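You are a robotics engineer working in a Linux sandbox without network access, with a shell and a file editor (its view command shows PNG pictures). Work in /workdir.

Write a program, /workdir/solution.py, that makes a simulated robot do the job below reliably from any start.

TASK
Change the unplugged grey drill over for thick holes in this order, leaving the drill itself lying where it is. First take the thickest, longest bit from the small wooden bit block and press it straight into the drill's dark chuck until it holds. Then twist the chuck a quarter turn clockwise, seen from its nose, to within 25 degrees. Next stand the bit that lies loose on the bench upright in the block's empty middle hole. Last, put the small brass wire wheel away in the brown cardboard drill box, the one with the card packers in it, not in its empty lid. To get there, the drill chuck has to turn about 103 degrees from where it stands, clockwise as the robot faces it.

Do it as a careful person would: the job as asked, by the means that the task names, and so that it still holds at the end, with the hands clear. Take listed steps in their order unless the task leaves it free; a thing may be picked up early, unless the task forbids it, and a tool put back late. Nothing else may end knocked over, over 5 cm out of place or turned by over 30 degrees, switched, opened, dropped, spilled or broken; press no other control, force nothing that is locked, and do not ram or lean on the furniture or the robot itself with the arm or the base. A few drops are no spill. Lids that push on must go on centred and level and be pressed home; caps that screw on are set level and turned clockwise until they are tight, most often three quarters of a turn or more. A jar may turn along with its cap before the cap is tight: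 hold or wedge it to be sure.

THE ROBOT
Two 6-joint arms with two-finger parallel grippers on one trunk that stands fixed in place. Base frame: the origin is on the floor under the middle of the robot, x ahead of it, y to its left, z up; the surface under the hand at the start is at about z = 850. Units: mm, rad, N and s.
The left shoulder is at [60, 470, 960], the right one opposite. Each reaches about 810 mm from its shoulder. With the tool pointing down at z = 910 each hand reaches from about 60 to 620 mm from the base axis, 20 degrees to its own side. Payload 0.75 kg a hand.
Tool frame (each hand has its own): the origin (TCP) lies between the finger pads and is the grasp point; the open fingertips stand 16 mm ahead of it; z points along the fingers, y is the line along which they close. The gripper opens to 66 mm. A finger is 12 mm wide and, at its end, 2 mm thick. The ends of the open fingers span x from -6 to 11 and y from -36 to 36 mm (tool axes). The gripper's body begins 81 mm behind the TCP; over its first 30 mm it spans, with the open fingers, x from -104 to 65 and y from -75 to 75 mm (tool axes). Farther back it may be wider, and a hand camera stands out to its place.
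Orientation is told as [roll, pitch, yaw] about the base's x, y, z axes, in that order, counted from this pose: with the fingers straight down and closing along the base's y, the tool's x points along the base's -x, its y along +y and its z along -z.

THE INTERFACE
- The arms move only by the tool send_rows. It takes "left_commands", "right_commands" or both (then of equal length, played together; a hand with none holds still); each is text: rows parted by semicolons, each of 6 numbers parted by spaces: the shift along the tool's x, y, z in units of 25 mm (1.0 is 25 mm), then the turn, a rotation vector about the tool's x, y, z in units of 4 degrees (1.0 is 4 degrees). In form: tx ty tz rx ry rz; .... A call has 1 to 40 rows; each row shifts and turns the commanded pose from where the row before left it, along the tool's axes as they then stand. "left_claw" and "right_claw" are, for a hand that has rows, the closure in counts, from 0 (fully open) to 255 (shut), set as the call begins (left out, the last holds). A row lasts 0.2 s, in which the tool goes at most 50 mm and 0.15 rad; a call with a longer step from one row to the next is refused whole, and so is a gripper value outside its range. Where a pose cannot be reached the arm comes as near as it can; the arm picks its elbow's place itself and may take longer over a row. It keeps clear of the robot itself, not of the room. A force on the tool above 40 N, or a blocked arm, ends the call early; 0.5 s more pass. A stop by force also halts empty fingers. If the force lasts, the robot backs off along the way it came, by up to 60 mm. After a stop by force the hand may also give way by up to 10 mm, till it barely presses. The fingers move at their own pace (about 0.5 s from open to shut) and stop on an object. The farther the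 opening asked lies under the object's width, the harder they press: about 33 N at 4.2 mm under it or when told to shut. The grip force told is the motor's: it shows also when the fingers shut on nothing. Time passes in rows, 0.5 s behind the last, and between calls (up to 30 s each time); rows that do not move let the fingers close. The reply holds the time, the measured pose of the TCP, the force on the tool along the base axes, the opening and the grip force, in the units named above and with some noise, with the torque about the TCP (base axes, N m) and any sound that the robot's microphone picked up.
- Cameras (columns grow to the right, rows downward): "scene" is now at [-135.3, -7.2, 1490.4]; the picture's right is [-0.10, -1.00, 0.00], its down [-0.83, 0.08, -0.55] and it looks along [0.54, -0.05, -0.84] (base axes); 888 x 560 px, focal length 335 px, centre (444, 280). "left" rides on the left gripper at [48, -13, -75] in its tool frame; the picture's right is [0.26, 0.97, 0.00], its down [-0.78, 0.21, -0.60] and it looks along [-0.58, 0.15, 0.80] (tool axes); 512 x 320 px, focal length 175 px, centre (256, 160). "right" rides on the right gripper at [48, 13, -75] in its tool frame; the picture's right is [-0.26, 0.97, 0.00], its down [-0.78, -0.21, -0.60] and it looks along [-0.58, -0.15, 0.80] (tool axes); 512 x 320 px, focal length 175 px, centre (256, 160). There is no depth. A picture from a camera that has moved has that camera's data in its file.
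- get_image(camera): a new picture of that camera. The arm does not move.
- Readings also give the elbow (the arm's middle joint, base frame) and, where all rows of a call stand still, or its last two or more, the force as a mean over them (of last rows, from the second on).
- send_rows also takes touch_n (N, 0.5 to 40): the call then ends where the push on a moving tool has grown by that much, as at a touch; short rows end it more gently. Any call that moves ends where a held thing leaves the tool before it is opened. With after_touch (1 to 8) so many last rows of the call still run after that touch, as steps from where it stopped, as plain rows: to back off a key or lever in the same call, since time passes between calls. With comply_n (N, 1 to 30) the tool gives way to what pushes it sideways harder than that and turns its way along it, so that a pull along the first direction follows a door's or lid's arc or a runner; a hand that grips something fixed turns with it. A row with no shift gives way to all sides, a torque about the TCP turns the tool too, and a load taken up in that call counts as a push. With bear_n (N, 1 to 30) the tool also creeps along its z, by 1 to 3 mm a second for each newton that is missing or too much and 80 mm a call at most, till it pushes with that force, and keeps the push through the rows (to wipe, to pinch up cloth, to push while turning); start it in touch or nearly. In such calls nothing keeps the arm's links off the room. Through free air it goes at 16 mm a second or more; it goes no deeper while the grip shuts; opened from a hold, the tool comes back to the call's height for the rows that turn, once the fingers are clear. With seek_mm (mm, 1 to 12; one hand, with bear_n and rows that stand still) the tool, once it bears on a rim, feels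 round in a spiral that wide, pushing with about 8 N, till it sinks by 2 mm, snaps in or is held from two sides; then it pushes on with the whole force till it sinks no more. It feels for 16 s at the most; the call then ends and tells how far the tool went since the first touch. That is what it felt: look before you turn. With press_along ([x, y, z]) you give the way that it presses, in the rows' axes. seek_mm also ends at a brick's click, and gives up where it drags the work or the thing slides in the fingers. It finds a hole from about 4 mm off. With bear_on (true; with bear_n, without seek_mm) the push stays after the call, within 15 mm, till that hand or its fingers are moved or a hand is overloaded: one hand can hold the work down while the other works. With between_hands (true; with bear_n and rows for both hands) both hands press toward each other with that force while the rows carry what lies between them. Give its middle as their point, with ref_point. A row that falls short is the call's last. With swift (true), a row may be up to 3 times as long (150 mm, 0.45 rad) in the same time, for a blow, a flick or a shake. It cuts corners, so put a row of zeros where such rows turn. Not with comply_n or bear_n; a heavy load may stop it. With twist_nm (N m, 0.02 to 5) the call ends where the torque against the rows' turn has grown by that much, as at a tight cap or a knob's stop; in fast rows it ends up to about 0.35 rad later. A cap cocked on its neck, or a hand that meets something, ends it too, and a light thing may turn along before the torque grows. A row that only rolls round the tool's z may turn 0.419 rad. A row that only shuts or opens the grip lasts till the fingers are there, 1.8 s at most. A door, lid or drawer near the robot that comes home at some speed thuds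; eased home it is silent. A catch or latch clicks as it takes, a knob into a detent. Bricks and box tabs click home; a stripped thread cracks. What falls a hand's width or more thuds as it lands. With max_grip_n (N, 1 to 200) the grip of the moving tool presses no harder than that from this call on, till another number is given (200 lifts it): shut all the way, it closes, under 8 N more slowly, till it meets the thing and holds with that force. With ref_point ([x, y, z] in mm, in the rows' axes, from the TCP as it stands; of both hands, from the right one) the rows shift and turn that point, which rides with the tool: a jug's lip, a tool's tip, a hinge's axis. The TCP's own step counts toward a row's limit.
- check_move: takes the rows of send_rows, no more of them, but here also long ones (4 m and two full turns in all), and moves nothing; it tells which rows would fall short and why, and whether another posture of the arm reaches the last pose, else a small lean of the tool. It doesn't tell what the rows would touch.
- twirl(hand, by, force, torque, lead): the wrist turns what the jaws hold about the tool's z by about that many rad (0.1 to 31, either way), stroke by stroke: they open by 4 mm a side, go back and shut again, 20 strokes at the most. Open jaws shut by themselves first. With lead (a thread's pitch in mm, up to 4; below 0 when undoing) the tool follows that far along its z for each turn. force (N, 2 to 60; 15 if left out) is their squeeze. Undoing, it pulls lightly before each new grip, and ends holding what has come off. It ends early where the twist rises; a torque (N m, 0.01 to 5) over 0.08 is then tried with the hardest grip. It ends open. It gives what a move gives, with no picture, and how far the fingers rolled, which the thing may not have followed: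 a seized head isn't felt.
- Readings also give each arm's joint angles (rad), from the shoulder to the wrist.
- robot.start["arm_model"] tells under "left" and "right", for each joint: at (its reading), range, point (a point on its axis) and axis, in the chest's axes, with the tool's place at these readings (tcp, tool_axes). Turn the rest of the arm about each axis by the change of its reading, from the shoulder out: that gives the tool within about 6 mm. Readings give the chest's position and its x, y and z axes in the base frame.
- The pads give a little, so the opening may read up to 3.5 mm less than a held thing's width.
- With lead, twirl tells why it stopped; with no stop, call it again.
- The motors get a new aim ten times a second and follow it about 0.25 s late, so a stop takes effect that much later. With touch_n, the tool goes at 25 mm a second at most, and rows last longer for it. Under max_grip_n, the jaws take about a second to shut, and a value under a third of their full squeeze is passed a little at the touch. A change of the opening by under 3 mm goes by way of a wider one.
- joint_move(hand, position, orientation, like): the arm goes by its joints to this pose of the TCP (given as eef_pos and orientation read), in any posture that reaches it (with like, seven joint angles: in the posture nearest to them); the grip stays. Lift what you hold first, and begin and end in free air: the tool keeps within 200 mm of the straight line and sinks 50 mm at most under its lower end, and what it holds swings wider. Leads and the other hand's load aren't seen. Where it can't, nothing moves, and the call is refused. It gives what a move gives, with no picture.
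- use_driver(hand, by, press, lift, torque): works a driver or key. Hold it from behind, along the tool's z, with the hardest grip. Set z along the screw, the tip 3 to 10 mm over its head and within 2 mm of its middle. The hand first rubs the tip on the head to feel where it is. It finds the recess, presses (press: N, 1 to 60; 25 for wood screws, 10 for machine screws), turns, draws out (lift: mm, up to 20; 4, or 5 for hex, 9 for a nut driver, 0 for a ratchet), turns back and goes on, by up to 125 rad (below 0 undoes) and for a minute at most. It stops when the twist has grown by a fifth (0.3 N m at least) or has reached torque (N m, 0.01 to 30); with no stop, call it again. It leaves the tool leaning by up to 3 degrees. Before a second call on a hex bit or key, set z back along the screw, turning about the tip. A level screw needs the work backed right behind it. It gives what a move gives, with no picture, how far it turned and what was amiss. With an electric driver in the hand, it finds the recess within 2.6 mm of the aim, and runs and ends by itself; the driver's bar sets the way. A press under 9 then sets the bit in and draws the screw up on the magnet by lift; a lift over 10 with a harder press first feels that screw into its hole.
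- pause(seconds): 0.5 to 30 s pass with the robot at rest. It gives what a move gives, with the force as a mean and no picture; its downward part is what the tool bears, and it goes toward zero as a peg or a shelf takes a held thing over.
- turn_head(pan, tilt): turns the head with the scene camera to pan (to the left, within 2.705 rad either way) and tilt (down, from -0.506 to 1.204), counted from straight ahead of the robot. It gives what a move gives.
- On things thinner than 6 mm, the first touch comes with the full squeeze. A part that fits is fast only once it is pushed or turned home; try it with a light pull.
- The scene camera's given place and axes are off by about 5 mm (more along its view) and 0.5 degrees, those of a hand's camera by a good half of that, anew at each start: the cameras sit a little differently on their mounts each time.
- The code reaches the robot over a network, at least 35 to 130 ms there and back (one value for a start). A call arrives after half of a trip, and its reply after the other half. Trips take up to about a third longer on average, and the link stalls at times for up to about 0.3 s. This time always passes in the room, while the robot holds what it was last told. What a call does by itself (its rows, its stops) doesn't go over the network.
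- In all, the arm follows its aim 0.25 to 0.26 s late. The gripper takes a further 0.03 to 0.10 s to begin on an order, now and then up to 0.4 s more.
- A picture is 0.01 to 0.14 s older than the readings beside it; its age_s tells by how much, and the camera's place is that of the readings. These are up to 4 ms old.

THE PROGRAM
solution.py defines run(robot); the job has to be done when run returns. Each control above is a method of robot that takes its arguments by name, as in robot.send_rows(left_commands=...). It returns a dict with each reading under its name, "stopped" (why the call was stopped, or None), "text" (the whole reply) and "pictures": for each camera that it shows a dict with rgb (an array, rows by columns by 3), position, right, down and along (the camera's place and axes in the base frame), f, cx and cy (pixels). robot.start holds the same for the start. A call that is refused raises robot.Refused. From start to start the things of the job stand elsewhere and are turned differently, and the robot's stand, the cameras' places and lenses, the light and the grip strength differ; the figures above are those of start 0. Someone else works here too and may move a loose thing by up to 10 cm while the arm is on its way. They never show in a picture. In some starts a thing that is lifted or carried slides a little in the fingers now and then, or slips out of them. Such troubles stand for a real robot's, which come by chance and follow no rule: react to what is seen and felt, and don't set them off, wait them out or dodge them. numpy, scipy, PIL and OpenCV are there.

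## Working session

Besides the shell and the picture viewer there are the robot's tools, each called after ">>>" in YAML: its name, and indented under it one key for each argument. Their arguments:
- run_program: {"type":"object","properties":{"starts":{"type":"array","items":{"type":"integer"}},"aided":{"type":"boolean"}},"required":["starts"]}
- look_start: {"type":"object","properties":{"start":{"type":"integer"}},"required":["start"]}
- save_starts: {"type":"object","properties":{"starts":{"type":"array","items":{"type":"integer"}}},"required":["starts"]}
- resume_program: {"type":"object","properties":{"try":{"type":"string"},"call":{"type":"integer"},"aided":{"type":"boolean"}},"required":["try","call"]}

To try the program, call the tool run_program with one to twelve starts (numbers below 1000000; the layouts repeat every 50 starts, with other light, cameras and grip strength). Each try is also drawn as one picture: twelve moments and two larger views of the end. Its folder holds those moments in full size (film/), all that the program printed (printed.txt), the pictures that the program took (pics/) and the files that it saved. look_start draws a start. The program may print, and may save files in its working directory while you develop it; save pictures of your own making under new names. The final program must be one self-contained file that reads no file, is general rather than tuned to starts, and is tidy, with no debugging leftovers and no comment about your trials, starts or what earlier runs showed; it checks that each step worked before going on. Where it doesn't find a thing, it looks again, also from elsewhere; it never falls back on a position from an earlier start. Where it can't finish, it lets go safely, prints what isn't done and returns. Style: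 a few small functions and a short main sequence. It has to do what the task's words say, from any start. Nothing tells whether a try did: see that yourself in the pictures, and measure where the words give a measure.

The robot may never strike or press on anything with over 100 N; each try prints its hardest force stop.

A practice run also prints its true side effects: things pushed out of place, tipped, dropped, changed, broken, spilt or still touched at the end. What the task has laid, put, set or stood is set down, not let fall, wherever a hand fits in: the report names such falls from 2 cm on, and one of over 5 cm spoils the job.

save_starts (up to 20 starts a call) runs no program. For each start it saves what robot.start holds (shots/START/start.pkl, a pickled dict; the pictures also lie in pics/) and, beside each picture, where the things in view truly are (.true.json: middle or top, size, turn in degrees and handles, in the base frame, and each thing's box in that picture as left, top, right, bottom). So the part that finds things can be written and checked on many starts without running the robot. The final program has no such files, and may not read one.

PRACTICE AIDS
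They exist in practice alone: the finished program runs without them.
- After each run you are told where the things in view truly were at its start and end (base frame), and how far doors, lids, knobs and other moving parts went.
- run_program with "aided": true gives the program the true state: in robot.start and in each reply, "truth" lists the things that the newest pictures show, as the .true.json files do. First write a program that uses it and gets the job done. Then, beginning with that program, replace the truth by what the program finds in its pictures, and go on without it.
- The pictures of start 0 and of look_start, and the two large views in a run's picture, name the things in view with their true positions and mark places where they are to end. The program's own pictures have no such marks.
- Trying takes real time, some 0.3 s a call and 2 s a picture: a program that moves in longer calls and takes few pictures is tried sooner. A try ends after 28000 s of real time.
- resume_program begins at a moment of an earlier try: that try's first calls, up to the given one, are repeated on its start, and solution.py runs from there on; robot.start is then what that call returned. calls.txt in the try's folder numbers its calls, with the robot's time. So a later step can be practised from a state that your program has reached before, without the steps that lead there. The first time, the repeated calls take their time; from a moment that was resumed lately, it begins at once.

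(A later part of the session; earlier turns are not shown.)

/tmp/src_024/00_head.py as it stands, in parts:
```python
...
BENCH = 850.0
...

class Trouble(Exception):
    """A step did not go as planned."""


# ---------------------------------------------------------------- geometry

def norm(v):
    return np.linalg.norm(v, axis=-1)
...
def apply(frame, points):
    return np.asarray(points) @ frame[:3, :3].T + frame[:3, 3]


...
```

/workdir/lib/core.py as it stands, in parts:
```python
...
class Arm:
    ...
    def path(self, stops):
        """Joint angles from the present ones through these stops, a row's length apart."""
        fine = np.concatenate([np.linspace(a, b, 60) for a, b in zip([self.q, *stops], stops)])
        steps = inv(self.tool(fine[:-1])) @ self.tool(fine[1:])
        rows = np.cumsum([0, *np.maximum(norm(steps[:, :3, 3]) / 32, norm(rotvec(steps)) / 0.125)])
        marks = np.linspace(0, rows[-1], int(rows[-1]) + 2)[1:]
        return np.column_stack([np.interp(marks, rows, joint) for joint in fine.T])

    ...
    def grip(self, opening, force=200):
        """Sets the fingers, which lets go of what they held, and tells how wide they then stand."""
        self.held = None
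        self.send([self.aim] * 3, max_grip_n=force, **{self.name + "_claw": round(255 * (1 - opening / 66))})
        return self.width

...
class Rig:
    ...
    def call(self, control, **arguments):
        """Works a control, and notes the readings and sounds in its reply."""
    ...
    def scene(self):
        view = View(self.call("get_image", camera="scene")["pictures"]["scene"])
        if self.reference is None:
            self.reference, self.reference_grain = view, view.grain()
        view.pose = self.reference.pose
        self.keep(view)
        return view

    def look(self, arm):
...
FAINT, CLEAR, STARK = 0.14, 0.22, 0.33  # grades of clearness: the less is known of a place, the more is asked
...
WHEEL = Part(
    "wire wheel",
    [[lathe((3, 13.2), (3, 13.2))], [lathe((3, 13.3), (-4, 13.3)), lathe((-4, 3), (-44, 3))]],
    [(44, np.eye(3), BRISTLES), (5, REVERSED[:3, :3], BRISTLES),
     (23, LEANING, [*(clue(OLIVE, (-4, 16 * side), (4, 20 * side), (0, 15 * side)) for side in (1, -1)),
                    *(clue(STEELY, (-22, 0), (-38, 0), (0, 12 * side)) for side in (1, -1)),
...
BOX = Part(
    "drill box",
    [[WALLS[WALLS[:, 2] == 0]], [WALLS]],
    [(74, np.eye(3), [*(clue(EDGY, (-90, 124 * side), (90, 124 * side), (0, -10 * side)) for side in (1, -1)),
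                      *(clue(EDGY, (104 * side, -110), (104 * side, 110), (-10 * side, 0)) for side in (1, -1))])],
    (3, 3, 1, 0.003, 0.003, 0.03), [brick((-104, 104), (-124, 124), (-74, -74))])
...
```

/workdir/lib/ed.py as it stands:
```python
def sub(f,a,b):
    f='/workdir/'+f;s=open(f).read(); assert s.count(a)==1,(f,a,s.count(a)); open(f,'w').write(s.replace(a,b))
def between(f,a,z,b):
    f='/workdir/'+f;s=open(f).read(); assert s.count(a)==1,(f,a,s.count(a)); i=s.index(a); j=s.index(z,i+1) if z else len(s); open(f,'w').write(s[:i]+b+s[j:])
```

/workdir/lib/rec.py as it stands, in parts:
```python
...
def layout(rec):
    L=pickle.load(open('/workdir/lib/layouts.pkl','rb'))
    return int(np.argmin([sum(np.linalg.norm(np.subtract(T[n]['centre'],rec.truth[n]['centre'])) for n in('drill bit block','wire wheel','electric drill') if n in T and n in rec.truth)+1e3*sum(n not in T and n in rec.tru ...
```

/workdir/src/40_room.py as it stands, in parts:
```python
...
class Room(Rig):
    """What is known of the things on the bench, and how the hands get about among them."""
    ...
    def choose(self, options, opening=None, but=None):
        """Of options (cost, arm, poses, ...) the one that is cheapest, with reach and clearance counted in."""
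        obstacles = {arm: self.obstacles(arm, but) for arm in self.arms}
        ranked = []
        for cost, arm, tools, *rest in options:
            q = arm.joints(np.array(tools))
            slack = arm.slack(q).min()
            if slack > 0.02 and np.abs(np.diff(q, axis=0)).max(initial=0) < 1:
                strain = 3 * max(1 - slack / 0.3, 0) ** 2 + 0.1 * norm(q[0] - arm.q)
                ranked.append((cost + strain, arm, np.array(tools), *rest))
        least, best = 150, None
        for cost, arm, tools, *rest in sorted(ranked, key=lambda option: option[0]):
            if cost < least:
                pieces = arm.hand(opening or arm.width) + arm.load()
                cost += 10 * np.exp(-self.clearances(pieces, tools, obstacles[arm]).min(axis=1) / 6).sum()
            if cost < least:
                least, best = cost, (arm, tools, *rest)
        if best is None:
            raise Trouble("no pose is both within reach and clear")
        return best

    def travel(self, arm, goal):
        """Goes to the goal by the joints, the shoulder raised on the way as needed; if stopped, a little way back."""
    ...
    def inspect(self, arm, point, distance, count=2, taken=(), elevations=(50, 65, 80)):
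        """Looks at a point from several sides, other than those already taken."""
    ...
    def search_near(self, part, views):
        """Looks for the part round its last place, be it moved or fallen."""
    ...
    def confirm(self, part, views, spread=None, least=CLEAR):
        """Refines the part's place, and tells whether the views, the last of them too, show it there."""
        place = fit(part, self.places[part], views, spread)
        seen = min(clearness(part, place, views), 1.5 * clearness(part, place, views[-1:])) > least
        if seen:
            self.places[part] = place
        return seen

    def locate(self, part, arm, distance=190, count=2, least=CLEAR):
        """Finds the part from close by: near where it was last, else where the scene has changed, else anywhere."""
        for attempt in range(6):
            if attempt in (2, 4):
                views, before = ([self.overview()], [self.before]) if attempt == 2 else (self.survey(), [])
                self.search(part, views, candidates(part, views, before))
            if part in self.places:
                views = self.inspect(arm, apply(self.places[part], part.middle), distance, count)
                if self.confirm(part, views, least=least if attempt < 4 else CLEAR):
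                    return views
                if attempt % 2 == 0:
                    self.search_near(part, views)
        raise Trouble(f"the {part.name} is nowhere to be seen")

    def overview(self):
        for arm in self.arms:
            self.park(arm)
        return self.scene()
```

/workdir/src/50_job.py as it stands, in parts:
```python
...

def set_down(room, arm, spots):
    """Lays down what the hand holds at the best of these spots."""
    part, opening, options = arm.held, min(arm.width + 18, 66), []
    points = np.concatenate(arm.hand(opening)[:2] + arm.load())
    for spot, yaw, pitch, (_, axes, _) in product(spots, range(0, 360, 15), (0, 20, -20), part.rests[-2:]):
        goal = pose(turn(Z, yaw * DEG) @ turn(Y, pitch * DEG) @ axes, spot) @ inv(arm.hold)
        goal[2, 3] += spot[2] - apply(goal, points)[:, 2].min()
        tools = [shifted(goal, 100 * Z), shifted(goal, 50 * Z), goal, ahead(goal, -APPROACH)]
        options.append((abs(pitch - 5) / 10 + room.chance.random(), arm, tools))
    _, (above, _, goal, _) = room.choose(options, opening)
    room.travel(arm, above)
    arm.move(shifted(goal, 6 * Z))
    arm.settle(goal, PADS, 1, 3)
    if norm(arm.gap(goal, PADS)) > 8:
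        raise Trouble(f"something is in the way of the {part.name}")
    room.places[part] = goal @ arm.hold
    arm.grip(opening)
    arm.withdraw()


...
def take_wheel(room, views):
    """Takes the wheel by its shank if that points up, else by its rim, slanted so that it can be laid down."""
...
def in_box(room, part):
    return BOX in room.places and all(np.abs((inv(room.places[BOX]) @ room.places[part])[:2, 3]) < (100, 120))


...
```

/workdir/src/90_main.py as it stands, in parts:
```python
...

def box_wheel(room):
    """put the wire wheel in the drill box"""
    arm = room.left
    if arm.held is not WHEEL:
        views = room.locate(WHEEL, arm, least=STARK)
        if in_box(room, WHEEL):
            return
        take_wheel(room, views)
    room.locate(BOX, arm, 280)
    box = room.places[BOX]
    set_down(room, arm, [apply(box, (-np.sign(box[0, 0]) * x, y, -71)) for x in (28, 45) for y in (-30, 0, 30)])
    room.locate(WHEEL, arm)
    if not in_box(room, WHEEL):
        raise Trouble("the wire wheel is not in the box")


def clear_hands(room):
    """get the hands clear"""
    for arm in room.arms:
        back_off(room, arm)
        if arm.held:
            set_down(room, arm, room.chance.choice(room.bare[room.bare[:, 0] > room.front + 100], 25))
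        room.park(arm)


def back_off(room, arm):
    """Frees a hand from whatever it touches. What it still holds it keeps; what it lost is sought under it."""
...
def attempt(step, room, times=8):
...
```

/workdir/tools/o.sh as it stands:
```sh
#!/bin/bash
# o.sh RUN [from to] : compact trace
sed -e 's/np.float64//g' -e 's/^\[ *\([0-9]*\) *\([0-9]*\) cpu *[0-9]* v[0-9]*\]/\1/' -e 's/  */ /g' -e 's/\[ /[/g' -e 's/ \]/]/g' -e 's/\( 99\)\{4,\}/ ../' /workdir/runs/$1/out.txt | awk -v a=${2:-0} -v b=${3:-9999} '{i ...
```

```bash
cd /workdir; for s in 52 58 65 91 94; do echo "== $s"; tools/o.sh 027_start$s | awk '/DONE stand_loose/{f=1;next} f' | cut -c1-130; done
```

```text
== 52
266 fit#58 wire wheel [246. 142. 893.7] d [-0. -0.3 -0.] c 0.86 [0.97 0.72] err [-3.2 -0.3 -0.3]
266 choose take left clear [27 25 41 39 80 28 99 99] q [-0.71 0.51 1.57 -0.69 1.44 -0.92]
270 fit#59 wire wheel [246.1 142.1 893.9] d [-0.1 -0.1 0.1] c 0.92 [0.96 0.72 0.99] err [-3. -0.1 -0.1]
273 settle left 2 [0.7 0.1 0.] 
274 grip left 48.4
281 fit#60 drill box [614.1 258.4 924.9] d [-0.7 -0.3 -0.4] c 0.42 [0.38 0.46] err [-4.9 -1.2 0.9]
281 choose set_down left clear [25 26 29 46 48 99 48 99 4] q [-0.34 0.9 0.69 -0.02 1.52 -0.62]
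286 settle left 3 [1. -0.8 1.8] drill [372 -377 865] 172.0 0
288 let go left drill [388 -17 884] -98.3 electric [495 15 877] -2.0 11 twisted 93.0
294 fit#61 wire wheel [565.9 284. 883.3] d [-4.7 -1.2 -3.2] c 0.18 [0.3 0.05] err [-4. 0.1 0.7]
294 search wire wheel nothing of 6
294 fit#62 wire wheel [564.4 283.8 877.6] d [-0. 0. 0.] c 0.48 [0.44 0.5] err [-2.2 0.5 -0.8]
300 fit#63 wire wheel [564.4 284. 877.7] d [0.1 0.2 -0.] c 0.54 [0.45 0.61] err [-2.3 1.1 -0.7]
300 DONE box_wheel thick [320 -15 884] 88.0 90 drill [388 -17 884] -98.3 medium [372 -377 905] 115.0 0 drill [372 -377 865] 172.0 
The job is done.
304 END real 756 s rss 528
== 58
286 fit#60 wire wheel [303.1 87. 890.4] d [5.3 -3.7 -3.] c 0.01 [-0.01 0.02] err [-6.3 -9.5 5.4]
286 fit#61 wire wheel [308.9 114.3 876.4] d [0. 0. 0.] c 0.58 [0.33 0.78] err [-4.7 0.9 2.7]
286 fit#62 wire wheel [308.6 113.7 875.5] d [-0.6 -0.2 -0.9] c 0.67 [0.41 0.87] err [-4.1 0.3 1.3]
292 fit#63 wire wheel [308.7 112.9 874.5] d [-0.5 0.2 -1.1] c 0.70 [0.77 0.6] err [-2.7 -0.2 -0.5]
292 choose take left clear [6 17 44 34 84 73 99 99] q [-0.91 0.37 1.67 -0.16 0.81 -2.18]
296 fit#64 wire wheel [308.8 113. 874.6] d [-0. 0.1 0.1] c 0.69 [0.78 0.6 0.62] err [-2.7 -0.1 -0.5]
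300 settle left 3 [-0.2 0.3 0.2] 
301 grip left 48.2
308 fit#65 drill box [614.1 308.1 924.7] d [-1.1 -1.6 0.] c 0.67 [0.71 0.61] err [-4.5 -1.4 0.7]
308 choose set_down left clear [26 26 32 71 48 99 45 99 3] q [-0.26 0.87 0.76 0.02 1.47 -0.83]
313 settle left 3 [-0.5 -0.7 -0.2] drill [402 -277 865] -35.0 0
315 let go left drill [388 32 884] -92.0 electric [495 64 877] -1.0 11 twisted 92.8
321 fit#66 wire wheel [583.1 336.2 882.8] d [-2.7 -0.3 -5.3] c 0.32 [0.46 0.16] err [-4.7 0.4 0.2]
321 DONE box_wheel thick [320 33 884] -91.0 90 drill [388 32 884] -92.0 medium [402 -278 905] -145.0 0 drill [402 -277 865] -35.0 
The job is done.
325 END real 794 s rss 535
== 65
303 fit#67 wire wheel [264.8 271. 893.8] d [-0.5 -0.3 -0.1] c 0.78 [1.01 0.54] err [-1.4 0.3 -0.2]
303 choose take left clear [31 32 56 57 81 46 99 99] q [-1.26 0.16 2.05 0.76 1.26 1.04]
307 fit#68 wire wheel [264.6 271. 893.8] d [0.2 -0. -0.] c 0.78 [0.97 0.56 0.76] err [-1.5 0.2 -0.2]
310 settle left 2 [-0.1 -0.3 0.3] 
311 grip left 48.2
319 fit#69 drill box [617.4 308.1 925.6] d [-1.5 0.4 0.2] c 0.49 [0.31 0.65] err [-1.6 -1.3 1.6]
319 choose set_down left clear [25 26 34 35 49 99 47 99 4] q [-0.26 0.86 0.76 0. 1.51 -0.19]
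324 settle left 3 [0.2 0.5 -1.7] drill [466 -207 865] -171.0 0
326 let go left drill [383 36 876] -103.1 electric [494 35 890] -19.0 7 twisted 93.1
332 fit#70 wire wheel [569.3 336.8 889.5] d [-0.8 1.2 0.5] c 0.15 [0.08 0.22] err [0.5 4.3 7.5]
332 search wire wheel nothing of 6
332 fit#71 wire wheel [564.2 333.7 876.9] d [-0. -0. 0.] c 0.57 [0.62 0.48] err [-0.7 0.5 -0.4]
338 fit#72 wire wheel [564.2 333.9 877.7] d [0.7 0.2 0.4] c 0.52 [0.5 0.51] err [-0.7 0.8 0.3]
338 DONE box_wheel thick [319 58 869] 66.0 96 drill [383 36 876] -103.1 medium [466 -207 905] -12.0 0 drill [466 -207 865] -171.0 
341 let go left drill [383 36 876] -103.1 electric [494 35 890] -19.0 7 twisted 93.1
The job is done.
344 END real 779 s rss 536
== 91
301 fit#65 wire wheel [291.7 58.4 893.6] d [-0.2 -0.1 -0.4] c 0.95 [1.06 0.8] err [0.8 2.1 -0.4]
301 choose take left clear [30 28 56 41 47 29 99 99] q [-0.78 0.73 1.2 -0.72 1.44 -1.09]
305 fit#66 wire wheel [291.8 58.3 893.6] d [-0.2 -0. 0.] c 1.04 [1.07 0.8 1.14] err [1. 2.1 -0.4]
311 settle left 5 [0.2 -0.3 0.2] 
312 grip left 47.8
319 fit#67 drill box [617.4 261.4 925.7] d [-0.2 2. 0.9] c 0.48 [0.44 0.51] err [-1.4 1.9 1.7]
319 choose set_down left clear [25 26 34 34 49 99 47 99 4] q [-0.35 0.93 0.65 -0. 1.56 -0.29]
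324 settle left 3 [0.4 0.5 1.] drill [364 -146 865] 82.0 0
326 let go left drill [388 -17 884] -90.0 electric [495 15 877] -2.0 11 twisted 92.4
332 fit#68 wire wheel [566.9 291. 882.9] d [-6.9 3. -2.7] c 0.29 [0.47 0.09] err [-3.7 4.9 0.1]
332 search wire wheel nothing of 6
332 fit#69 wire wheel [567.4 291.2 877.1] d [0. 0. 0.] c 0.58 [0.71 0.42] err [0.5 3.7 -1.2]
338 fit#70 wire wheel [567.7 291.5 877.4] d [0.5 0.3 -0.] c 0.61 [0.41 0.79] err [0.8 4.2 -0.9]
338 DONE box_wheel thick [320 -15 884] 88.0 90 drill [388 -17 884] -90.0 medium [364 -146 905] 56.0 0 drill [364 -146 865] 82.0 0 
The job is done.
342 END real 777 s rss 538
== 94
340 fit#76 wire wheel [354.4 237.1 893.7] d [0.2 0.2 0.] c 0.67 [0.67 0.64] err [-1.6 3.1 -0.3]
340 choose take left clear [31 31 55 55 82 99 59 99] q [-1.02 0.45 1.66 0.7 1.37 -2.12]
344 fit#77 wire wheel [354.5 237.2 893.6] d [0.1 0.1 -0.1] c 0.67 [0.66 0.64 0.65] err [-1.4 3.1 -0.4]
348 settle left 3 [0.3 0.4 0.2] 
349 grip left 48.2
356 fit#78 drill box [666.5 262. 924.9] d [0.6 -1.4 0.3] c 0.64 [0.5 0.77] err [-2.4 2.5 0.9]
356 choose set_down left clear [14 13 27 29 25 17 99 99 4] q [-0.33 0.86 0.84 0.05 1.15 2.81]
361 settle left 2 [-0.7 0. -0.7] drill [532 -256 865] 111.0 0
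363 let go left drill [435 -15 876] -82.8 electric [546 -7 890] -14.0 7 twisted 92.9
369 fit#79 wire wheel [636.3 293.9 882.1] d [4. 3.4 2.1] c 0.03 [-0.02 0.09] err [-11.1 -9.4 4.6]
369 fit#80 wire wheel [653.9 316.3 895.8] d [0. -0. 0.] c 0.23 [0.3 0.14] err [-11. 12.9 7.8]
369 fit#81 wire wheel [653.8 316.4 895.8] d [0. -0. -0.] c 0.23 [0.3 0.14] err [-10.7 12.5 7.8]
369 fit#82 wire wheel [651. 318.5 877.7] d [-0. -0. 0.] c 0.64 [0.62 0.61] err [-1.6 3.7 -0.5]
375 fit#83 wire wheel [651.3 318.6 877.6] d [-0. 0.2 -0.2] c 0.66 [0.51 0.77] err [-1.3 3.7 -0.6]
375 DONE box_wheel thick [370 2 868] -100.0 97 drill [435 -15 876] -82.8 medium [532 -256 905] 45.0 0 drill [532 -256 865] 111.0 0
The job is done.
379 END real 884 s rss 549
```

```bash
cd /workdir; cp -r src /tmp/src_027; python3 - <<'E'
import sys;sys.path.insert(0,'lib')
from ed import *
sub('src/00_head.py','''class Trouble(Exception):
    """A step did not go as planned."""
''','''class Trouble(Exception):
    """A step did not go as planned."""


class OutOfReach(Trouble):
    """No pose will do."""
''')
sub('src/40_room.py','raise Trouble("no pose is both','raise OutOfReach("no pose is both')
sub('src/40_room.py','''            if part in self.places:
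                views = self.inspect(arm, apply(self.places[part], part.middle), distance, count)
                if self.confirm(part, views, least=least if attempt < 4 else CLEAR):
                    return views
                if attempt % 2 == 0:
                    self.search_near(part, views)
''','''            if part not in self.places:
                continue
            try:
                views = self.inspect(arm, apply(self.places[part], part.middle), distance, count)
            except OutOfReach:
                del self.places[part]
                continue
            if self.confirm(part, views, least=least if attempt < 4 else CLEAR):
                return views
            if attempt % 2 == 0:
                self.search_near(part, views)
''')
between('src/90_main.py','def box_wheel','def clear_hands','''def box_wheel(room):
    """put the wire wheel in the drill box"""
    arm = room.left
    for _ in range(3):
        room.locate(BOX, arm, 280)
        if arm.held is not WHEEL:
            views = room.locate(WHEEL, arm, least=STARK)
            if in_box(room, WHEEL):
                return
            take_wheel(room, views)
        box = room.places[BOX]
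        spots = [apply(box, (-np.sign(box[0, 0]) * x, y, -71)) for x in (28, 45) for y in (-30, 0, 30)]
        set_down(room, arm, spots, BOX)
    raise Trouble("the wire wheel does not stay in the box")


''')
sub('src/50_job.py','''def set_down(room, arm, spots):
    """Lays down what the hand holds at the best of these spots."""''','''def set_down(room, arm, spots, holder=None):
    """Lays down what the hand holds at the best of these spots, on the bench or in a holder."""''')
sub('src/50_job.py','''    room.travel(arm, above)
''','''    room.travel(arm, above)
    if holder and not room.confirm(holder, [room.scene(), room.look(arm)], least=FAINT):
        raise Trouble(f"the {holder.name} is no longer where it was")
''')
sub('src/50_job.py','return BOX in room.places and all(','return all(')
E
cat > exp/e14.py <<'E'


def drop(room,arm,rec,name):
    part=arm.held;arm.grip(66);room.call('pause',seconds=2);arm.held=part;arm.width=0
    back_off(room,arm);room.overview();say('DROPPED',name,{k:v for k,v in rec.truth[name].items() if k in('centre','yaw','tilt','foot_top_z')})
def main(rec):
    from rec import layout
    k=layout(rec);print('layout',k)
    room=Room(rec);attempt(look_round,room);home=room.places[WHEEL][:3,3].copy()
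    def wheel(room):
        "take wheel"
        take_wheel(room,room.locate(WHEEL,room.left,least=STARK))
    arm=room.left
    if attempt(wheel,room,3):
        if k%2: room.inspect(arm,np.array([380,home[1],BENCH]),230,1)
        drop(room,arm,rec,'wire wheel')
    attempt(box_wheel,room,4)
    attempt(clear_hands,room,2)
LIMIT=2700
E
tools/build.sh exp/e14.py
```

```text
(no output)
```

>>> run_program:
  starts: [2,3,5,12,30,33]
  aided: true

```text
start 2: the program ran to its end; ended at 282 s after 157 calls; force stops 0; side effects: none; picture: runs/029_start2/film.png
truly, at the start (base frame, mm): drill chuck nose middle [367.0, -19.0, 883.0], turned 89.0 degrees; drill chuck middle [387.0, -19.0, 883.0], turned to 1.2 degrees (shut 0.0, open 360.0); medium drill bit middle [316.0, -230.0, 853.0], turned -90.0 degrees; bit block slot top [370.0, -375.0, 857.0], turned 172.0 degrees; wire wheel middle [249.0, 142.0, 874.0], turned 158.0 degrees; cardboard drill box top [619.0, 260.0, 853.0], turned -85.0 degrees; thick drill bit middle [328.0, -369.0, 911.0], turned 172.0 degrees; thin drill bit middle [412.0, -381.0, 899.0], turned 172.0 degrees; drill bit block middle [370.0, -375.0, 865.0], turned 172.0 degrees; electric drill middle [494.0, 14.0, 877.0], turned -1.0 degrees; grey drill cord middle [541.0, -216.0, 896.0]; drill trigger middle [525.0, 26.0, 874.0], slid to -0.0 (shut 0.0, open 7.0); drill plug middle [584.0, -150.0, 871.0], turned -90.0 degrees; wood chip middle [543.0, -445.0, 852.0], turned -120.0 degrees
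truly, at the end (base frame, mm): drill chuck nose middle [367.0, -19.0, 883.0], turned 89.0 degrees; drill chuck middle [387.0, -19.0, 883.0], turned to 1.2 degrees (shut 0.0, open 360.0); medium drill bit middle [316.0, -230.0, 853.0], turned -90.0 degrees; bit block slot top [370.0, -375.0, 857.0], turned 172.0 degrees; wire wheel middle [560.0, 281.0, 868.0], turned 86.0 degrees; cardboard drill box top [619.0, 260.0, 853.0], turned -85.0 degrees; thick drill bit middle [328.0, -369.0, 911.0], turned 172.0 degrees; thin drill bit middle [412.0, -381.0, 899.0], turned 172.0 degrees; drill bit block middle [370.0, -375.0, 865.0], turned 172.0 degrees; cartridge fuse middle [384.0, -570.0, 857.0], turned -80.0 degrees; cartridge fuse middle [384.0, -645.0, 857.0], turned -105.0 degrees; card scrap middle [505.0, 389.0, 851.0], turned -70.0 degrees; wood chip middle [543.0, -445.0, 852.0], turned -120.0 degrees; timber batten middle [300.0, 770.0, 870.0], turned -88.0 degrees; gate battery middle [495.0, -690.0, 897.0], turned -87.0 degrees; cardboard box lid middle [598.0, 515.0, 926.0], turned -85.0 degrees
truly, parts that move: drill chuck turns from 0 (shut) to 360 (open) degrees: 1.2 at the start, 1.2 to 1.2 on the way, 1.2 at the end; drill trigger slides from 0 (shut) to 7 (open) mm: -0 at the start, -0 to -0 on the way, -0 at the end; inner bench outlet switch turns from 0 (shut) to 48 (open) degrees: 0 at the start, 0 to 0 on the way, 0 at the end; blue charger black clamp lever turns from 0 (shut) to 28 (open) degrees: -0 at the start, -0 to -0 on the way, -0 at the end

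start 3: the program ran to its end; ended at 225 s after 136 calls; force stops 0; side effects: none; picture: runs/029_start3/film.png
truly, at the start (base frame, mm): drill chuck nose middle [367.0, 30.0, 883.0], turned 90.0 degrees; drill chuck middle [388.0, 29.0, 883.0], turned to 1.1 degrees (shut 0.0, open 360.0); medium drill bit middle [316.0, -180.0, 853.0], turned -90.0 degrees; bit block slot top [445.0, -328.0, 857.0], turned -19.0 degrees; wire wheel middle [451.0, 239.0, 874.0], turned 22.0 degrees; cardboard drill box top [619.0, 310.0, 853.0], turned -85.0 degrees; thin drill bit middle [405.0, -315.0, 899.0], turned -19.0 degrees; electric drill middle [494.0, 63.0, 877.0], turned 0.0 degrees; grey drill cord middle [530.0, -156.0, 898.0]; drill trigger middle [525.0, 76.0, 874.0], slid to -0.0 (shut 0.0, open 7.0); drill bit block middle [445.0, -328.0, 865.0], turned -19.0 degrees; thick drill bit middle [485.0, -342.0, 911.0], turned -19.0 degrees; drill plug middle [584.0, -100.0, 871.0], turned -90.0 degrees
truly, at the end (base frame, mm): drill chuck nose middle [367.0, 30.0, 883.0], turned 90.0 degrees; drill chuck middle [388.0, 29.0, 883.0], turned to 1.1 degrees (shut 0.0, open 360.0); medium drill bit middle [316.0, -180.0, 853.0], turned -90.0 degrees; bit block slot top [445.0, -328.0, 857.0], turned -19.0 degrees; wire wheel middle [572.0, 336.0, 877.0], turned -175.0 degrees; cardboard drill box top [619.0, 310.0, 853.0], turned -85.0 degrees; cartridge fuse middle [384.0, -520.0, 857.0], turned -80.0 degrees; thin drill bit middle [405.0, -315.0, 899.0], turned -19.0 degrees; cartridge fuse middle [384.0, -595.0, 857.0], turned -105.0 degrees; thick drill bit middle [485.0, -342.0, 911.0], turned -19.0 degrees; drill bit block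 middle [445.0, -328.0, 865.0], turned -19.0 degrees; gate battery middle [495.0, -640.0, 897.0], turned -87.0 degrees; wood chip middle [543.0, -395.0, 852.0], turned -120.0 degrees; inner bench outlet switch middle [625.0, -595.0, 1033.0], turned to 0.0 degrees (shut 0.0, open 48.0); cardboard box lid middle [598.0, 565.0, 926.0], turned -85.0 degrees; timber batten middle [300.0, 820.0, 870.0], turned -88.0 degrees
truly, parts that move: drill chuck turns from 0 (shut) to 360 (open) degrees: 1.1 at the start, 1.1 to 1.1 on the way, 1.1 at the end; drill trigger slides from 0 (shut) to 7 (open) mm: -0 at the start, -0 to -0 on the way, -0 at the end; inner bench outlet switch turns from 0 (shut) to 48 (open) degrees: 0 at the start, 0 to 0 on the way, 0 at the end; blue charger black clamp lever turns from 0 (shut) to 28 (open) degrees: -0 at the start, -0 to -0 on the way, -0 at the end; multimeter dial turns from 0 (shut) to 180 (open) degrees: 0 at the start, 0 to 0 on the way, 0 at the end

start 5: the program ran to its end; ended at 652 s after 353 calls; force stops 0; side effects: wire wheel is still touched; picture: runs/029_start5/film.png
truly, at the start (base frame, mm): drill chuck nose middle [367.0, 30.0, 883.0], turned 90.0 degrees; drill chuck middle [387.0, 30.0, 883.0], turned to 1.1 degrees (shut 0.0, open 360.0); medium drill bit middle [316.0, -180.0, 853.0], turned -90.0 degrees; bit block slot top [375.0, -251.0, 857.0], turned -37.0 degrees; wire wheel middle [250.0, 257.0, 874.0], turned -129.0 degrees; cardboard drill box top [619.0, 310.0, 853.0], turned -85.0 degrees; thin drill bit middle [341.0, -226.0, 899.0], turned -37.0 degrees; thick drill bit middle [408.0, -276.0, 911.0], turned -37.0 degrees; drill bit block middle [375.0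, -251.0, 865.0], turned -37.0 degrees; electric drill middle [494.0, 64.0, 877.0], turned 0.0 degrees; grey drill cord middle [539.0, -166.0, 898.0]; drill trigger middle [525.0, 76.0, 874.0], slid to -0.0 (shut 0.0, open 7.0); drill plug middle [584.0, -100.0, 871.0], turned -90.0 degrees
truly, at the end (base frame, mm): drill chuck nose middle [367.0, 30.0, 883.0], turned 90.0 degrees; drill chuck middle [387.0, 30.0, 883.0], turned to 1.1 degrees (shut 0.0, open 360.0); medium drill bit middle [316.0, -180.0, 853.0], turned -90.0 degrees; bit block slot top [375.0, -251.0, 857.0], turned -37.0 degrees; wire wheel middle [208.0, 216.0, 838.0], turned -112.0 degrees; cardboard drill box top [619.0, 310.0, 853.0], turned -85.0 degrees; cartridge fuse middle [384.0, -520.0, 857.0], turned -80.0 degrees; thick drill bit middle [408.0, -276.0, 911.0], turned -37.0 degrees; thin drill bit middle [341.0, -226.0, 899.0], turned -37.0 degrees; cartridge fuse middle [384.0, -595.0, 857.0], turned -105.0 degrees; drill bit block middle [375.0, -251.0, 865.0], turned -37.0 degrees; gate battery middle [495.0, -640.0, 897.0], turned -87.0 degrees; wood chip middle [543.0, -395.0, 852.0], turned -120.0 degrees; inner bench outlet switch middle [625.0, -595.0, 1033.0], turned to 0.0 degrees (shut 0.0, open 48.0); cardboard box lid middle [598.0, 565.0, 926.0], turned -85.0 degrees; timber batten middle [300.0, 820.0, 870.0], turned -88.0 degrees
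truly, parts that move: drill chuck turns from 0 (shut) to 360 (open) degrees: 1.1 at the start, 1.1 to 1.1 on the way, 1.1 at the end; drill trigger slides from 0 (shut) to 7 (open) mm: -0 at the start, -0 to -0 on the way, -0 at the end; inner bench outlet switch turns from 0 (shut) to 48 (open) degrees: 0 at the start, 0 to 0 on the way, 0 at the end; blue charger black clamp lever turns from 0 (shut) to 28 (open) degrees: -0 at the start, -0 to -0 on the way, -0 at the end

start 12: the program ran to its end; ended at 289 s after 164 calls; force stops 0; side effects: none; picture: runs/029_start12/film.png
truly, at the start (base frame, mm): drill chuck nose middle [367.0, -20.0, 883.0], turned 90.0 degrees; drill chuck middle [387.0, -21.0, 883.0], turned to 1.1 degrees (shut 0.0, open 360.0); medium drill bit middle [316.0, -230.0, 853.0], turned -90.0 degrees; bit block slot top [445.0, -356.0, 857.0], turned -168.0 degrees; wire wheel middle [344.0, 129.0, 874.0], turned 165.0 degrees; cardboard drill box top [619.0, 260.0, 853.0], turned -85.0 degrees; thick drill bit middle [404.0, -365.0, 911.0], turned -168.0 degrees; grey drill cord middle [518.0, -199.0, 901.0]; drill bit block middle [445.0, -356.0, 865.0], turned -168.0 degrees; electric drill middle [494.0, 13.0, 877.0], turned 0.0 degrees; drill trigger middle [525.0, 26.0, 874.0], slid to -0.0 (shut 0.0, open 7.0); drill plug middle [584.0, -150.0, 871.0], turned -90.0 degrees; wood chip middle [543.0, -445.0, 852.0], turned -120.0 degrees
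truly, at the end (base frame, mm): drill chuck nose middle [367.0, -20.0, 883.0], turned 90.0 degrees; drill chuck middle [387.0, -21.0, 883.0], turned to 1.1 degrees (shut 0.0, open 360.0); medium drill bit middle [316.0, -230.0, 853.0], turned -90.0 degrees; bit block slot top [445.0, -356.0, 857.0], turned -168.0 degrees; wire wheel middle [430.0, 133.0, 874.0], turned 129.0 degrees; cardboard drill box top [620.0, 260.0, 853.0], turned -85.0 degrees; thick drill bit middle [404.0, -365.0, 911.0], turned -168.0 degrees; cartridge fuse middle [384.0, -570.0, 857.0], turned -80.0 degrees; drill bit block middle [445.0, -356.0, 865.0], turned -168.0 degrees; thin drill bit middle [486.0, -348.0, 899.0], turned -167.0 degrees; cartridge fuse middle [384.0, -645.0, 857.0], turned -105.0 degrees; wood chip middle [543.0, -445.0, 852.0], turned -120.0 degrees; timber batten middle [300.0, 770.0, 870.0], turned -88.0 degrees; gate battery middle [495.0, -690.0, 897.0], turned -87.0 degrees; cardboard box lid middle [598.0, 515.0, 926.0], turned -85.0 degrees; grey drill cord middle [518.0, -199.0, 901.0]
truly, parts that move: drill chuck turns from 0 (shut) to 360 (open) degrees: 1.1 at the start, 1.1 to 1.1 on the way, 1.1 at the end; drill trigger slides from 0 (shut) to 7 (open) mm: -0 at the start, -0 to -0 on the way, -0 at the end; inner bench outlet switch turns from 0 (shut) to 48 (open) degrees: 0 at the start, 0 to 0 on the way, 0 at the end; blue charger black clamp lever turns from 0 (shut) to 28 (open) degrees: -0 at the start, -0 to -0 on the way, -0 at the end

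start 30: the program ran to its end; ended at 769 s after 414 calls; force stops 0; side effects: none; picture: runs/029_start30/film.png
truly, at the start (base frame, mm): drill chuck nose middle [367.0, -70.0, 883.0], turned 90.0 degrees; drill chuck middle [387.0, -70.0, 883.0], turned to 1.0 degrees (shut 0.0, open 360.0); medium drill bit middle [316.0, -280.0, 853.0], turned -90.0 degrees; bit block slot top [393.0, -421.0, 857.0], turned -12.0 degrees; wire wheel middle [342.0, 6.0, 874.0], turned -168.0 degrees; cardboard drill box top [619.0, 210.0, 853.0], turned -85.0 degrees; thin drill bit middle [352.0, -412.0, 899.0], turned -12.0 degrees; thick drill bit middle [434.0, -430.0, 911.0], turned -12.0 degrees; drill bit block middle [393.0, -421.0, 865.0], turned -12.0 degrees; grey drill cord middle [543.0, -270.0, 897.0]; cardboard box lid middle [598.0, 465.0, 926.0], turned -85.0 degrees; marked pine block middle [490.0, 700.0, 867.0], turned -86.0 degrees; drill plug middle [584.0, -200.0, 871.0], turned -90.0 degrees; timber batten middle [300.0, 720.0, 870.0], turned -88.0 degrees; electric drill middle [494.0, -36.0, 877.0], turned 0.0 degrees; wood chip middle [543.0, -495.0, 852.0], turned -120.0 degrees
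truly, at the end (base frame, mm): drill chuck nose middle [367.0, -70.0, 883.0], turned 90.0 degrees; drill chuck middle [387.0, -70.0, 883.0], turned to 1.0 degrees (shut 0.0, open 360.0); medium drill bit middle [316.0, -280.0, 853.0], turned -90.0 degrees; bit block slot top [393.0, -421.0, 857.0], turned -12.0 degrees; wire wheel middle [609.0, 240.0, 867.0], turned -82.0 degrees; cardboard drill box top [619.0, 210.0, 853.0], turned -85.0 degrees; thin drill bit middle [352.0, -412.0, 899.0], turned -12.0 degrees; thick drill bit middle [434.0, -430.0, 911.0], turned -12.0 degrees; drill bit block middle [393.0, -421.0, 865.0], turned -12.0 degrees; cartridge fuse middle [384.0, -620.0, 857.0], turned -80.0 degrees; timber batten middle [300.0, 720.0, 870.0], turned -88.0 degrees; cartridge fuse middle [384.0, -695.0, 857.0], turned -105.0 degrees; wood chip middle [543.0, -495.0, 852.0], turned -120.0 degrees; grey drill cord middle [543.0, -270.0, 897.0]; cardboard box lid middle [598.0, 465.0, 926.0], turned -85.0 degrees; marked pine block middle [490.0, 700.0, 867.0], turned -86.0 degrees
truly, parts that move: drill chuck turns from 0 (shut) to 360 (open) degrees: 1 at the start, 1 to 1 on the way, 1 at the end; drill trigger slides from 0 (shut) to 7 (open) mm: -0 at the start, -0 to -0 on the way, -0 at the end; blue charger black clamp lever turns from 0 (shut) to 28 (open) degrees: -0 at the start, -0 to -0 on the way, -0 at the end; charge rate knob turns from 0 (shut) to 120 (open) degrees: 60 at the start, 60 to 60 on the way, 60 at the end; multimeter dial turns from 0 (shut) to 180 (open) degrees: 0 at the start, 0 to 0 on the way, 0 at the end; rate key slides from 0 (shut) to 2 (open) mm: -0 at the start, -0 to -0 on the way, -0 at the end

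start 33: the program ran to its end; ended at 297 s after 177 calls; force stops 0; side effects: none; picture: runs/029_start33/film.png
truly, at the start (base frame, mm): drill chuck nose middle [417.0, -20.0, 883.0], turned 90.0 degrees; drill chuck middle [437.0, -20.0, 883.0], turned to 1.1 degrees (shut 0.0, open 360.0); medium drill bit middle [366.0, -230.0, 853.0], turned -90.0 degrees; bit block slot top [525.0, -384.0, 857.0], turned -78.0 degrees; wire wheel middle [392.0, 181.0, 874.0], turned -21.0 degrees; cardboard drill box top [669.0, 260.0, 853.0], turned -85.0 degrees; electric drill middle [544.0, 14.0, 877.0], turned 0.0 degrees; drill trigger middle [575.0, 26.0, 874.0], slid to -0.0 (shut 0.0, open 7.0); grey drill cord middle [623.0, -215.0, 902.0]; thick drill bit middle [534.0, -425.0, 911.0], turned -78.0 degrees; drill bit block middle [525.0, -384.0, 865.0], turned -78.0 degrees; drill plug middle [634.0, -150.0, 871.0], turned -89.0 degrees
truly, at the end (base frame, mm): drill chuck nose middle [417.0, -20.0, 883.0], turned 90.0 degrees; drill chuck middle [437.0, -20.0, 883.0], turned to 1.1 degrees (shut 0.0, open 360.0); medium drill bit middle [366.0, -230.0, 853.0], turned -90.0 degrees; bit block slot top [525.0, -384.0, 857.0], turned -78.0 degrees; wire wheel middle [472.0, 272.0, 874.0], turned 135.0 degrees; cardboard drill box top [670.0, 260.0, 853.0], turned -85.0 degrees; cartridge fuse middle [434.0, -570.0, 857.0], turned -80.0 degrees; thick drill bit middle [534.0, -425.0, 911.0], turned -78.0 degrees; thin drill bit middle [516.0, -343.0, 899.0], turned -78.0 degrees; cartridge fuse middle [434.0, -645.0, 857.0], turned -105.0 degrees; drill bit block middle [525.0, -384.0, 865.0], turned -78.0 degrees; card scrap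 middle [555.0, 389.0, 851.0], turned -70.0 degrees; timber batten middle [350.0, 770.0, 870.0], turned -88.0 degrees; wood chip middle [593.0, -445.0, 852.0], turned -120.0 degrees; gate battery middle [545.0, -690.0, 897.0], turned -87.0 degrees; cardboard box lid middle [648.0, 515.0, 926.0], turned -85.0 degrees
truly, parts that move: drill chuck turns from 0 (shut) to 360 (open) degrees: 1.1 at the start, 1.1 to 1.1 on the way, 1.1 at the end; drill trigger slides from 0 (shut) to 7 (open) mm: -0 at the start, -0 to -0 on the way, -0 at the end; inner bench outlet switch turns from 0 (shut) to 48 (open) degrees: 0 at the start, 0 to 0 on the way, 0 at the end; blue charger black clamp lever turns from 0 (shut) to 28 (open) degrees: -0 at the start, -0 to -0 on the way, -0 at the end; multimeter dial turns from 0 (shut) to 180 (open) degrees: 0 at the start, 0 to 0 on the way, 0 at the end
```

```bash
cd /workdir; for s in 2 12 33; do echo "== $s"; tools/o.sh 029_start$s 52| cut -c1-140|grep -v "drill box \[6"; done
```

```text
== 2
57 fit#5 wire wheel [246.8 141.8 893.5] d [0.4 -0.2 -0.2] c 0.76 [0.9 0.58] err [-2. -0. -0.5]
57 choose take left clear [27 23 33 32 81 37 99 99] q [-1.36 0.59 1.43 0.56 1.58 0.8]
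 [call 59 heard: thud]
61 fit#6 wire wheel [246.7 141.8 893.4] d [-0.1 -0. -0.1] c 0.48 [0.91 0.57 -0.06] err [-13.1 46.1 8.4]
Trying to take wheel: the wire wheel is no longer where it was
63 let go left drill [387 -19 883] 1.2 electric [494 14 877] -1.0 11 twisted 0.0
69 fit#7 wire wheel [250.7 141.6 892.9] d [3.8 0.6 -0.6] c -0.05 [-0.07 -0.04] err [-9.2 45.6 7.9]
69 fit#8 wire wheel [263.1 79.7 873.1] d [0. 0. 0.] c 0.72 [0.63 0.76] err [-1.9 0.6 -1.3]
69 fit#9 wire wheel [261.9 79.9 874.3] d [1.4 0.9 0.1] c 0.74 [0.68 0.75] err [-2.4 0.8 -0.5]
75 fit#10 wire wheel [261.2 80. 874.2] d [0.1 0.6 -0.2] c 0.64 [0.8 0.45] err [-2.8 0.9 -0.7]
75 choose take left clear [14 8 55 47 89 73 99 99] q [-1.15 0.71 1.13 0.1 1.52 0.09]
79 fit#11 wire wheel [261.3 79.8 874.2] d [-0.1 0. 0.2] c 0.62 [0.8 0.43 0.58] err [-2.7 0.6 -0.8]
83 settle left 3 [0.1 -0.2 -0.2] 
84 grip left 48.6
91 let go left drill [387 -19 883] 1.2 electric [494 14 877] -1.0 11 twisted 0.0
94 DROPPED wire wheel {'centre': [251.0, 133.0, 865.0], 'yaw': 173.0, 'tilt': 60, 'foot_top_z': [822.0, 907.0]}
106 fit#13 wire wheel [258.8 80.9 875.] d [2. 2.2 0.5] c -0.02 [0.03 -0.06] err [4.5 -34.7 0.6]
106 fit#14 wire wheel [244.1 149.1 874.6] d [0. 0. 0.] c 0.68 [0.74 0.59] err [-2.8 -0.8 -0.4]
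106 fit#15 wire wheel [244. 149. 874.6] d [0.1 -0.1 -0.] c 0.68 [0.73 0.6] err [-2.8 -0.7 -0.4]
112 fit#16 wire wheel [244.1 149.1 874.7] d [0.1 0.1 0.1] c 0.78 [0.69 0.83] err [-2.9 -0.6 -0.4]
112 choose take left clear [13 11 31 21 49 99 85 99] q [-1.01 0.17 1.93 -0.13 0.72 0.39]
116 fit#17 wire wheel [244.3 149. 874.5] d [-0.1 0.2 -0.2] c 0.77 [0.7 0.78 0.76] err [-2.7 -0.7 -0.6]
121 settle left 4 [0.2 -0.2 0.6] 
122 grip left 48.2
123 choose set_down left clear [26 25 45 29 47 48 99 99 4] q [-0.34 0.89 0.72 -0.02 1.51 2.52]
131 settle left 3 [-0.9 0.3 -0.3] drill [370 -375 865] 172.0 0
133 let go left drill [387 -19 883] 1.2 electric [494 14 877] -1.0 11 twisted 0.0
145 fit#20 wire wheel [568. 285. 886.6] d [0. 1.2 -3.3] c 0.28 [0.41 0.13] err [-5.2 0.4 4.]
145 search wire wheel nothing of 6
145 fit#21 wire wheel [575.4 285. 873.3] d [0. -0. -0.] c 0.42 [0.71 0.11] err [-1.4 0.3 -4.9]
151 fit#22 wire wheel [573.9 284.9 877.2] d [4.1 -0.3 0.7] c 0.50 [0.65 0.33] err [-3.1 0.3 -0.8]
151 DONE box_wheel thick [328 -369 911] 172.0 0 drill [387 -19 883] 1.2 medium [316 -230 853] -90.0 90 drill [370 -375 865] 172.0 0 wire [56
154 let go left drill [387 -19 883] 1.2 electric [494 14 877] -1.0 11 twisted 0.0
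157 END real 414 s rss 493
== 12
57 fit#5 wire wheel [348.2 125.6 894.] d [0.1 0.2 -0.] c 0.54 [0.61 0.44] err [4.5 -3.4 -0.]
57 choose take left clear [31 32 54 55 81 99 57 99] q [-1.21 0.59 1.43 0.86 1.35 -1.96]
61 fit#6 wire wheel [348.1 125.8 893.8] d [0.1 0.2 -0.1] c 0.49 [0.57 0.41 0.45] err [4.4 -3.1 -0.2]
63 settle left 1 [0.4 0.3 -0.1] 
64 grip left 48.2
71 let go left drill [387 -21 883] 1.1 electric [494 13 877] 0.0 11 twisted 0.0
74 DROPPED wire wheel {'centre': [342.0, 130.0, 874.0], 'yaw': 165.0, 'tilt': 0, 'foot_top_z': [850.0, 899.0]}
 [call 81 heard: thud]
86 fit#8 wire wheel [348.1 125.9 874.4] d [1.6 -0.7 -0.1] c -0.06 [-0.07 -0.05] err [22.1 -95.7 -9.2]
86 fit#9 wire wheel [345.7 226.2 861.4] d [0. 0. 0.] c 0.54 [0.72 0.36] err [4.2 -3. 7.4]
86 fit#10 wire wheel [345.6 226. 861.7] d [0.2 0. -0.3] c 0.55 [0.75 0.36] err [4.1 -3.1 7.7]
92 fit#11 wire wheel [346.6 225.6 865.6] d [-0.2 -1. -3.9] c 0.36 [0.31 0.39] err [4.5 -3.2 11.6]
92 choose take left clear [25 25 66 66 ..] q [-0.82 0.41 1.55 0.26 1.35 -2.17]
96 fit#12 wire wheel [346.3 225.6 865.8] d [0.1 0.2 -0.2] c 0.41 [0.31 0.39 0.48] err [4.3 -3.1 11.8]
98 settle left 1 [0.3 0.3 0.2] 
99 grip left 4.9
100 choose set_down left clear [15 15 35 22 27 99 19 99 2] q [-0.29 0.79 0.96 -0.09 1.2 0.57]
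108 settle left 3 [-2.2 3. -13.6] drill [445 -356 865] -168.0 0
Trying to put the wire wheel in the drill box: something is in the way of the wire wheel
115 choose set_down left clear [16 15 57 22 26 99 20 99 4] q [-0.25 0.88 0.8 -0.21 1.44 1.4]
123 settle left 3 [-0.8 3.5 -9.6] drill [445 -356 865] -168.0 0
Trying to put the wire wheel in the drill box: something is in the way of the wire wheel
130 choose set_down left clear [16 15 35 31 31 99 19 99 4] q [-0.39 0.77 0.98 0.15 1.18 -0.38]
138 settle left 3 [-2.8 0.2 -7.6] drill [445 -356 865] -168.0 0
Trying to put the wire wheel in the drill box: something is in the way of the wire wheel
145 choose set_down left clear [16 15 35 31 30 99 18 99 4] q [-0.39 0.77 0.99 0.15 1.18 -0.38]
153 settle left 3 [-2. 0.8 -10.1] drill [445 -356 865] -168.0 0
Trying to put the wire wheel in the drill box: something is in the way of the wire wheel
154 choose set_down left clear [18 18 48 34 82 99 63 99 0] q [-1.03 0.59 1.4 0.72 1.09 -1.56]
159 settle left 3 [-3.4 -0.9 -6.1] drill [445 -356 865] -168.0 0
161 let go left drill [387 -21 883] 1.1 electric [494 13 877] 0.0 11 twisted 0.0
164 END real 469 s rss 498
== 33
57 fit#5 wire wheel [389.2 184.5 894.] d [0.1 0.2 -0.] c 0.63 [0.68 0.55] err [-2.6 3.7 -0.]
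57 choose take left clear [31 32 54 55 81 99 57 99] q [-1.03 0.71 1.26 0.71 1.55 -2.14]
61 fit#6 wire wheel [389. 184.6 893.9] d [-0.1 -0.2 -0.1] c 0.59 [0.66 0.55 0.51] err [-2.9 3.8 -0.1]
63 settle left 1 [0.2 -0.5 -0.3] 
64 grip left 48.0
 [call 70 heard: thud]
75 DROPPED wire wheel {'centre': [349.0, 148.0, 874.0], 'yaw': -59.0, 'tilt': 180, 'foot_top_z': [850.0, 899.0]}
87 fit#8 wire wheel [357.7 163.5 869.3] d [-3.8 0.8 -0.8] c 0.17 [0.15 0.17] err [-2.2 1.8 -14.3]
87 fit#9 wire wheel [346.5 151.5 859.9] d [0. 0. -0.] c 0.41 [0.4 0.39] err [-2.7 3.4 5.9]
87 fit#10 wire wheel [346.5 151.5 864.8] d [0.1 -0. -5.] c 0.45 [0.48 0.39] err [-2.7 3.4 10.8]
93 fit#11 wire wheel [346.5 151.3 865.5] d [0.2 0.1 -0.7] c 0.49 [0.47 0.49] err [-2.7 3.2 11.5]
93 choose take left clear [24 25 65 66 ..] q [-0.78 0.62 1.24 -0.16 1.45 2.48]
97 fit#12 wire wheel [346.4 151.5 865.7] d [-0.2 -0.1 -0.3] c 0.58 [0.46 0.47 0.7] err [-2.8 3.5 11.7]
104 settle left 6 [0.3 -0.2 0.6] 
105 grip left 4.5
106 choose set_down left clear [15 15 21 17 28 99 23 99 3] q [-0.36 0.85 0.84 0.09 1.18 -0.36]
114 settle left 3 [-2.7 -0.5 -10.5] drill [525 -384 865] -78.0 0
Trying to put the wire wheel in the drill box: something is in the way of the wire wheel
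121 choose set_down left clear [16 15 14 23 27 99 23 99 4] q [-0.38 0.88 0.79 0.16 1.24 -0.66]
129 settle left 3 [-2.4 -0.1 -9.6] drill [525 -384 865] -78.0 0
Trying to put the wire wheel in the drill box: something is in the way of the wire wheel
136 choose set_down left clear [16 16 22 17 28 99 23 99 4] q [-0.36 0.85 0.85 0.09 1.18 -0.37]
144 settle left 3 [-3. -0.2 -9.] drill [525 -384 865] -78.0 0
Trying to put the wire wheel in the drill box: something is in the way of the wire wheel
151 choose set_down left clear [16 16 21 16 28 99 23 99 4] q [-0.36 0.85 0.84 0.09 1.18 -0.37]
159 settle left 3 [-2.3 -0.5 -7.9] drill [525 -384 865] -78.0 0
Trying to put the wire wheel in the drill box: something is in the way of the wire wheel
160 choose set_down left clear [18 18 48 48 82 99 63 99 0] q [-0.81 0.44 1.65 0.67 0.7 -1.23]
165 settle left 3 [-3.6 0.7 -8.9] drill [525 -384 865] -78.0 0
Trying to get the hands clear: something is in the way of the wire wheel
167 choose set_down left clear [18 18 48 48 82 99 63 99 0] q [-0.72 0.33 1.81 0.74 0.76 -1.45]
172 settle left 3 [-2.7 -0.3 -5.6] drill [525 -384 865] -78.0 0
174 let go left drill [437 -20 883] 1.1 electric [544 14 877] 0.0 11 twisted 0.0
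177 END real 474 s rss 499
```

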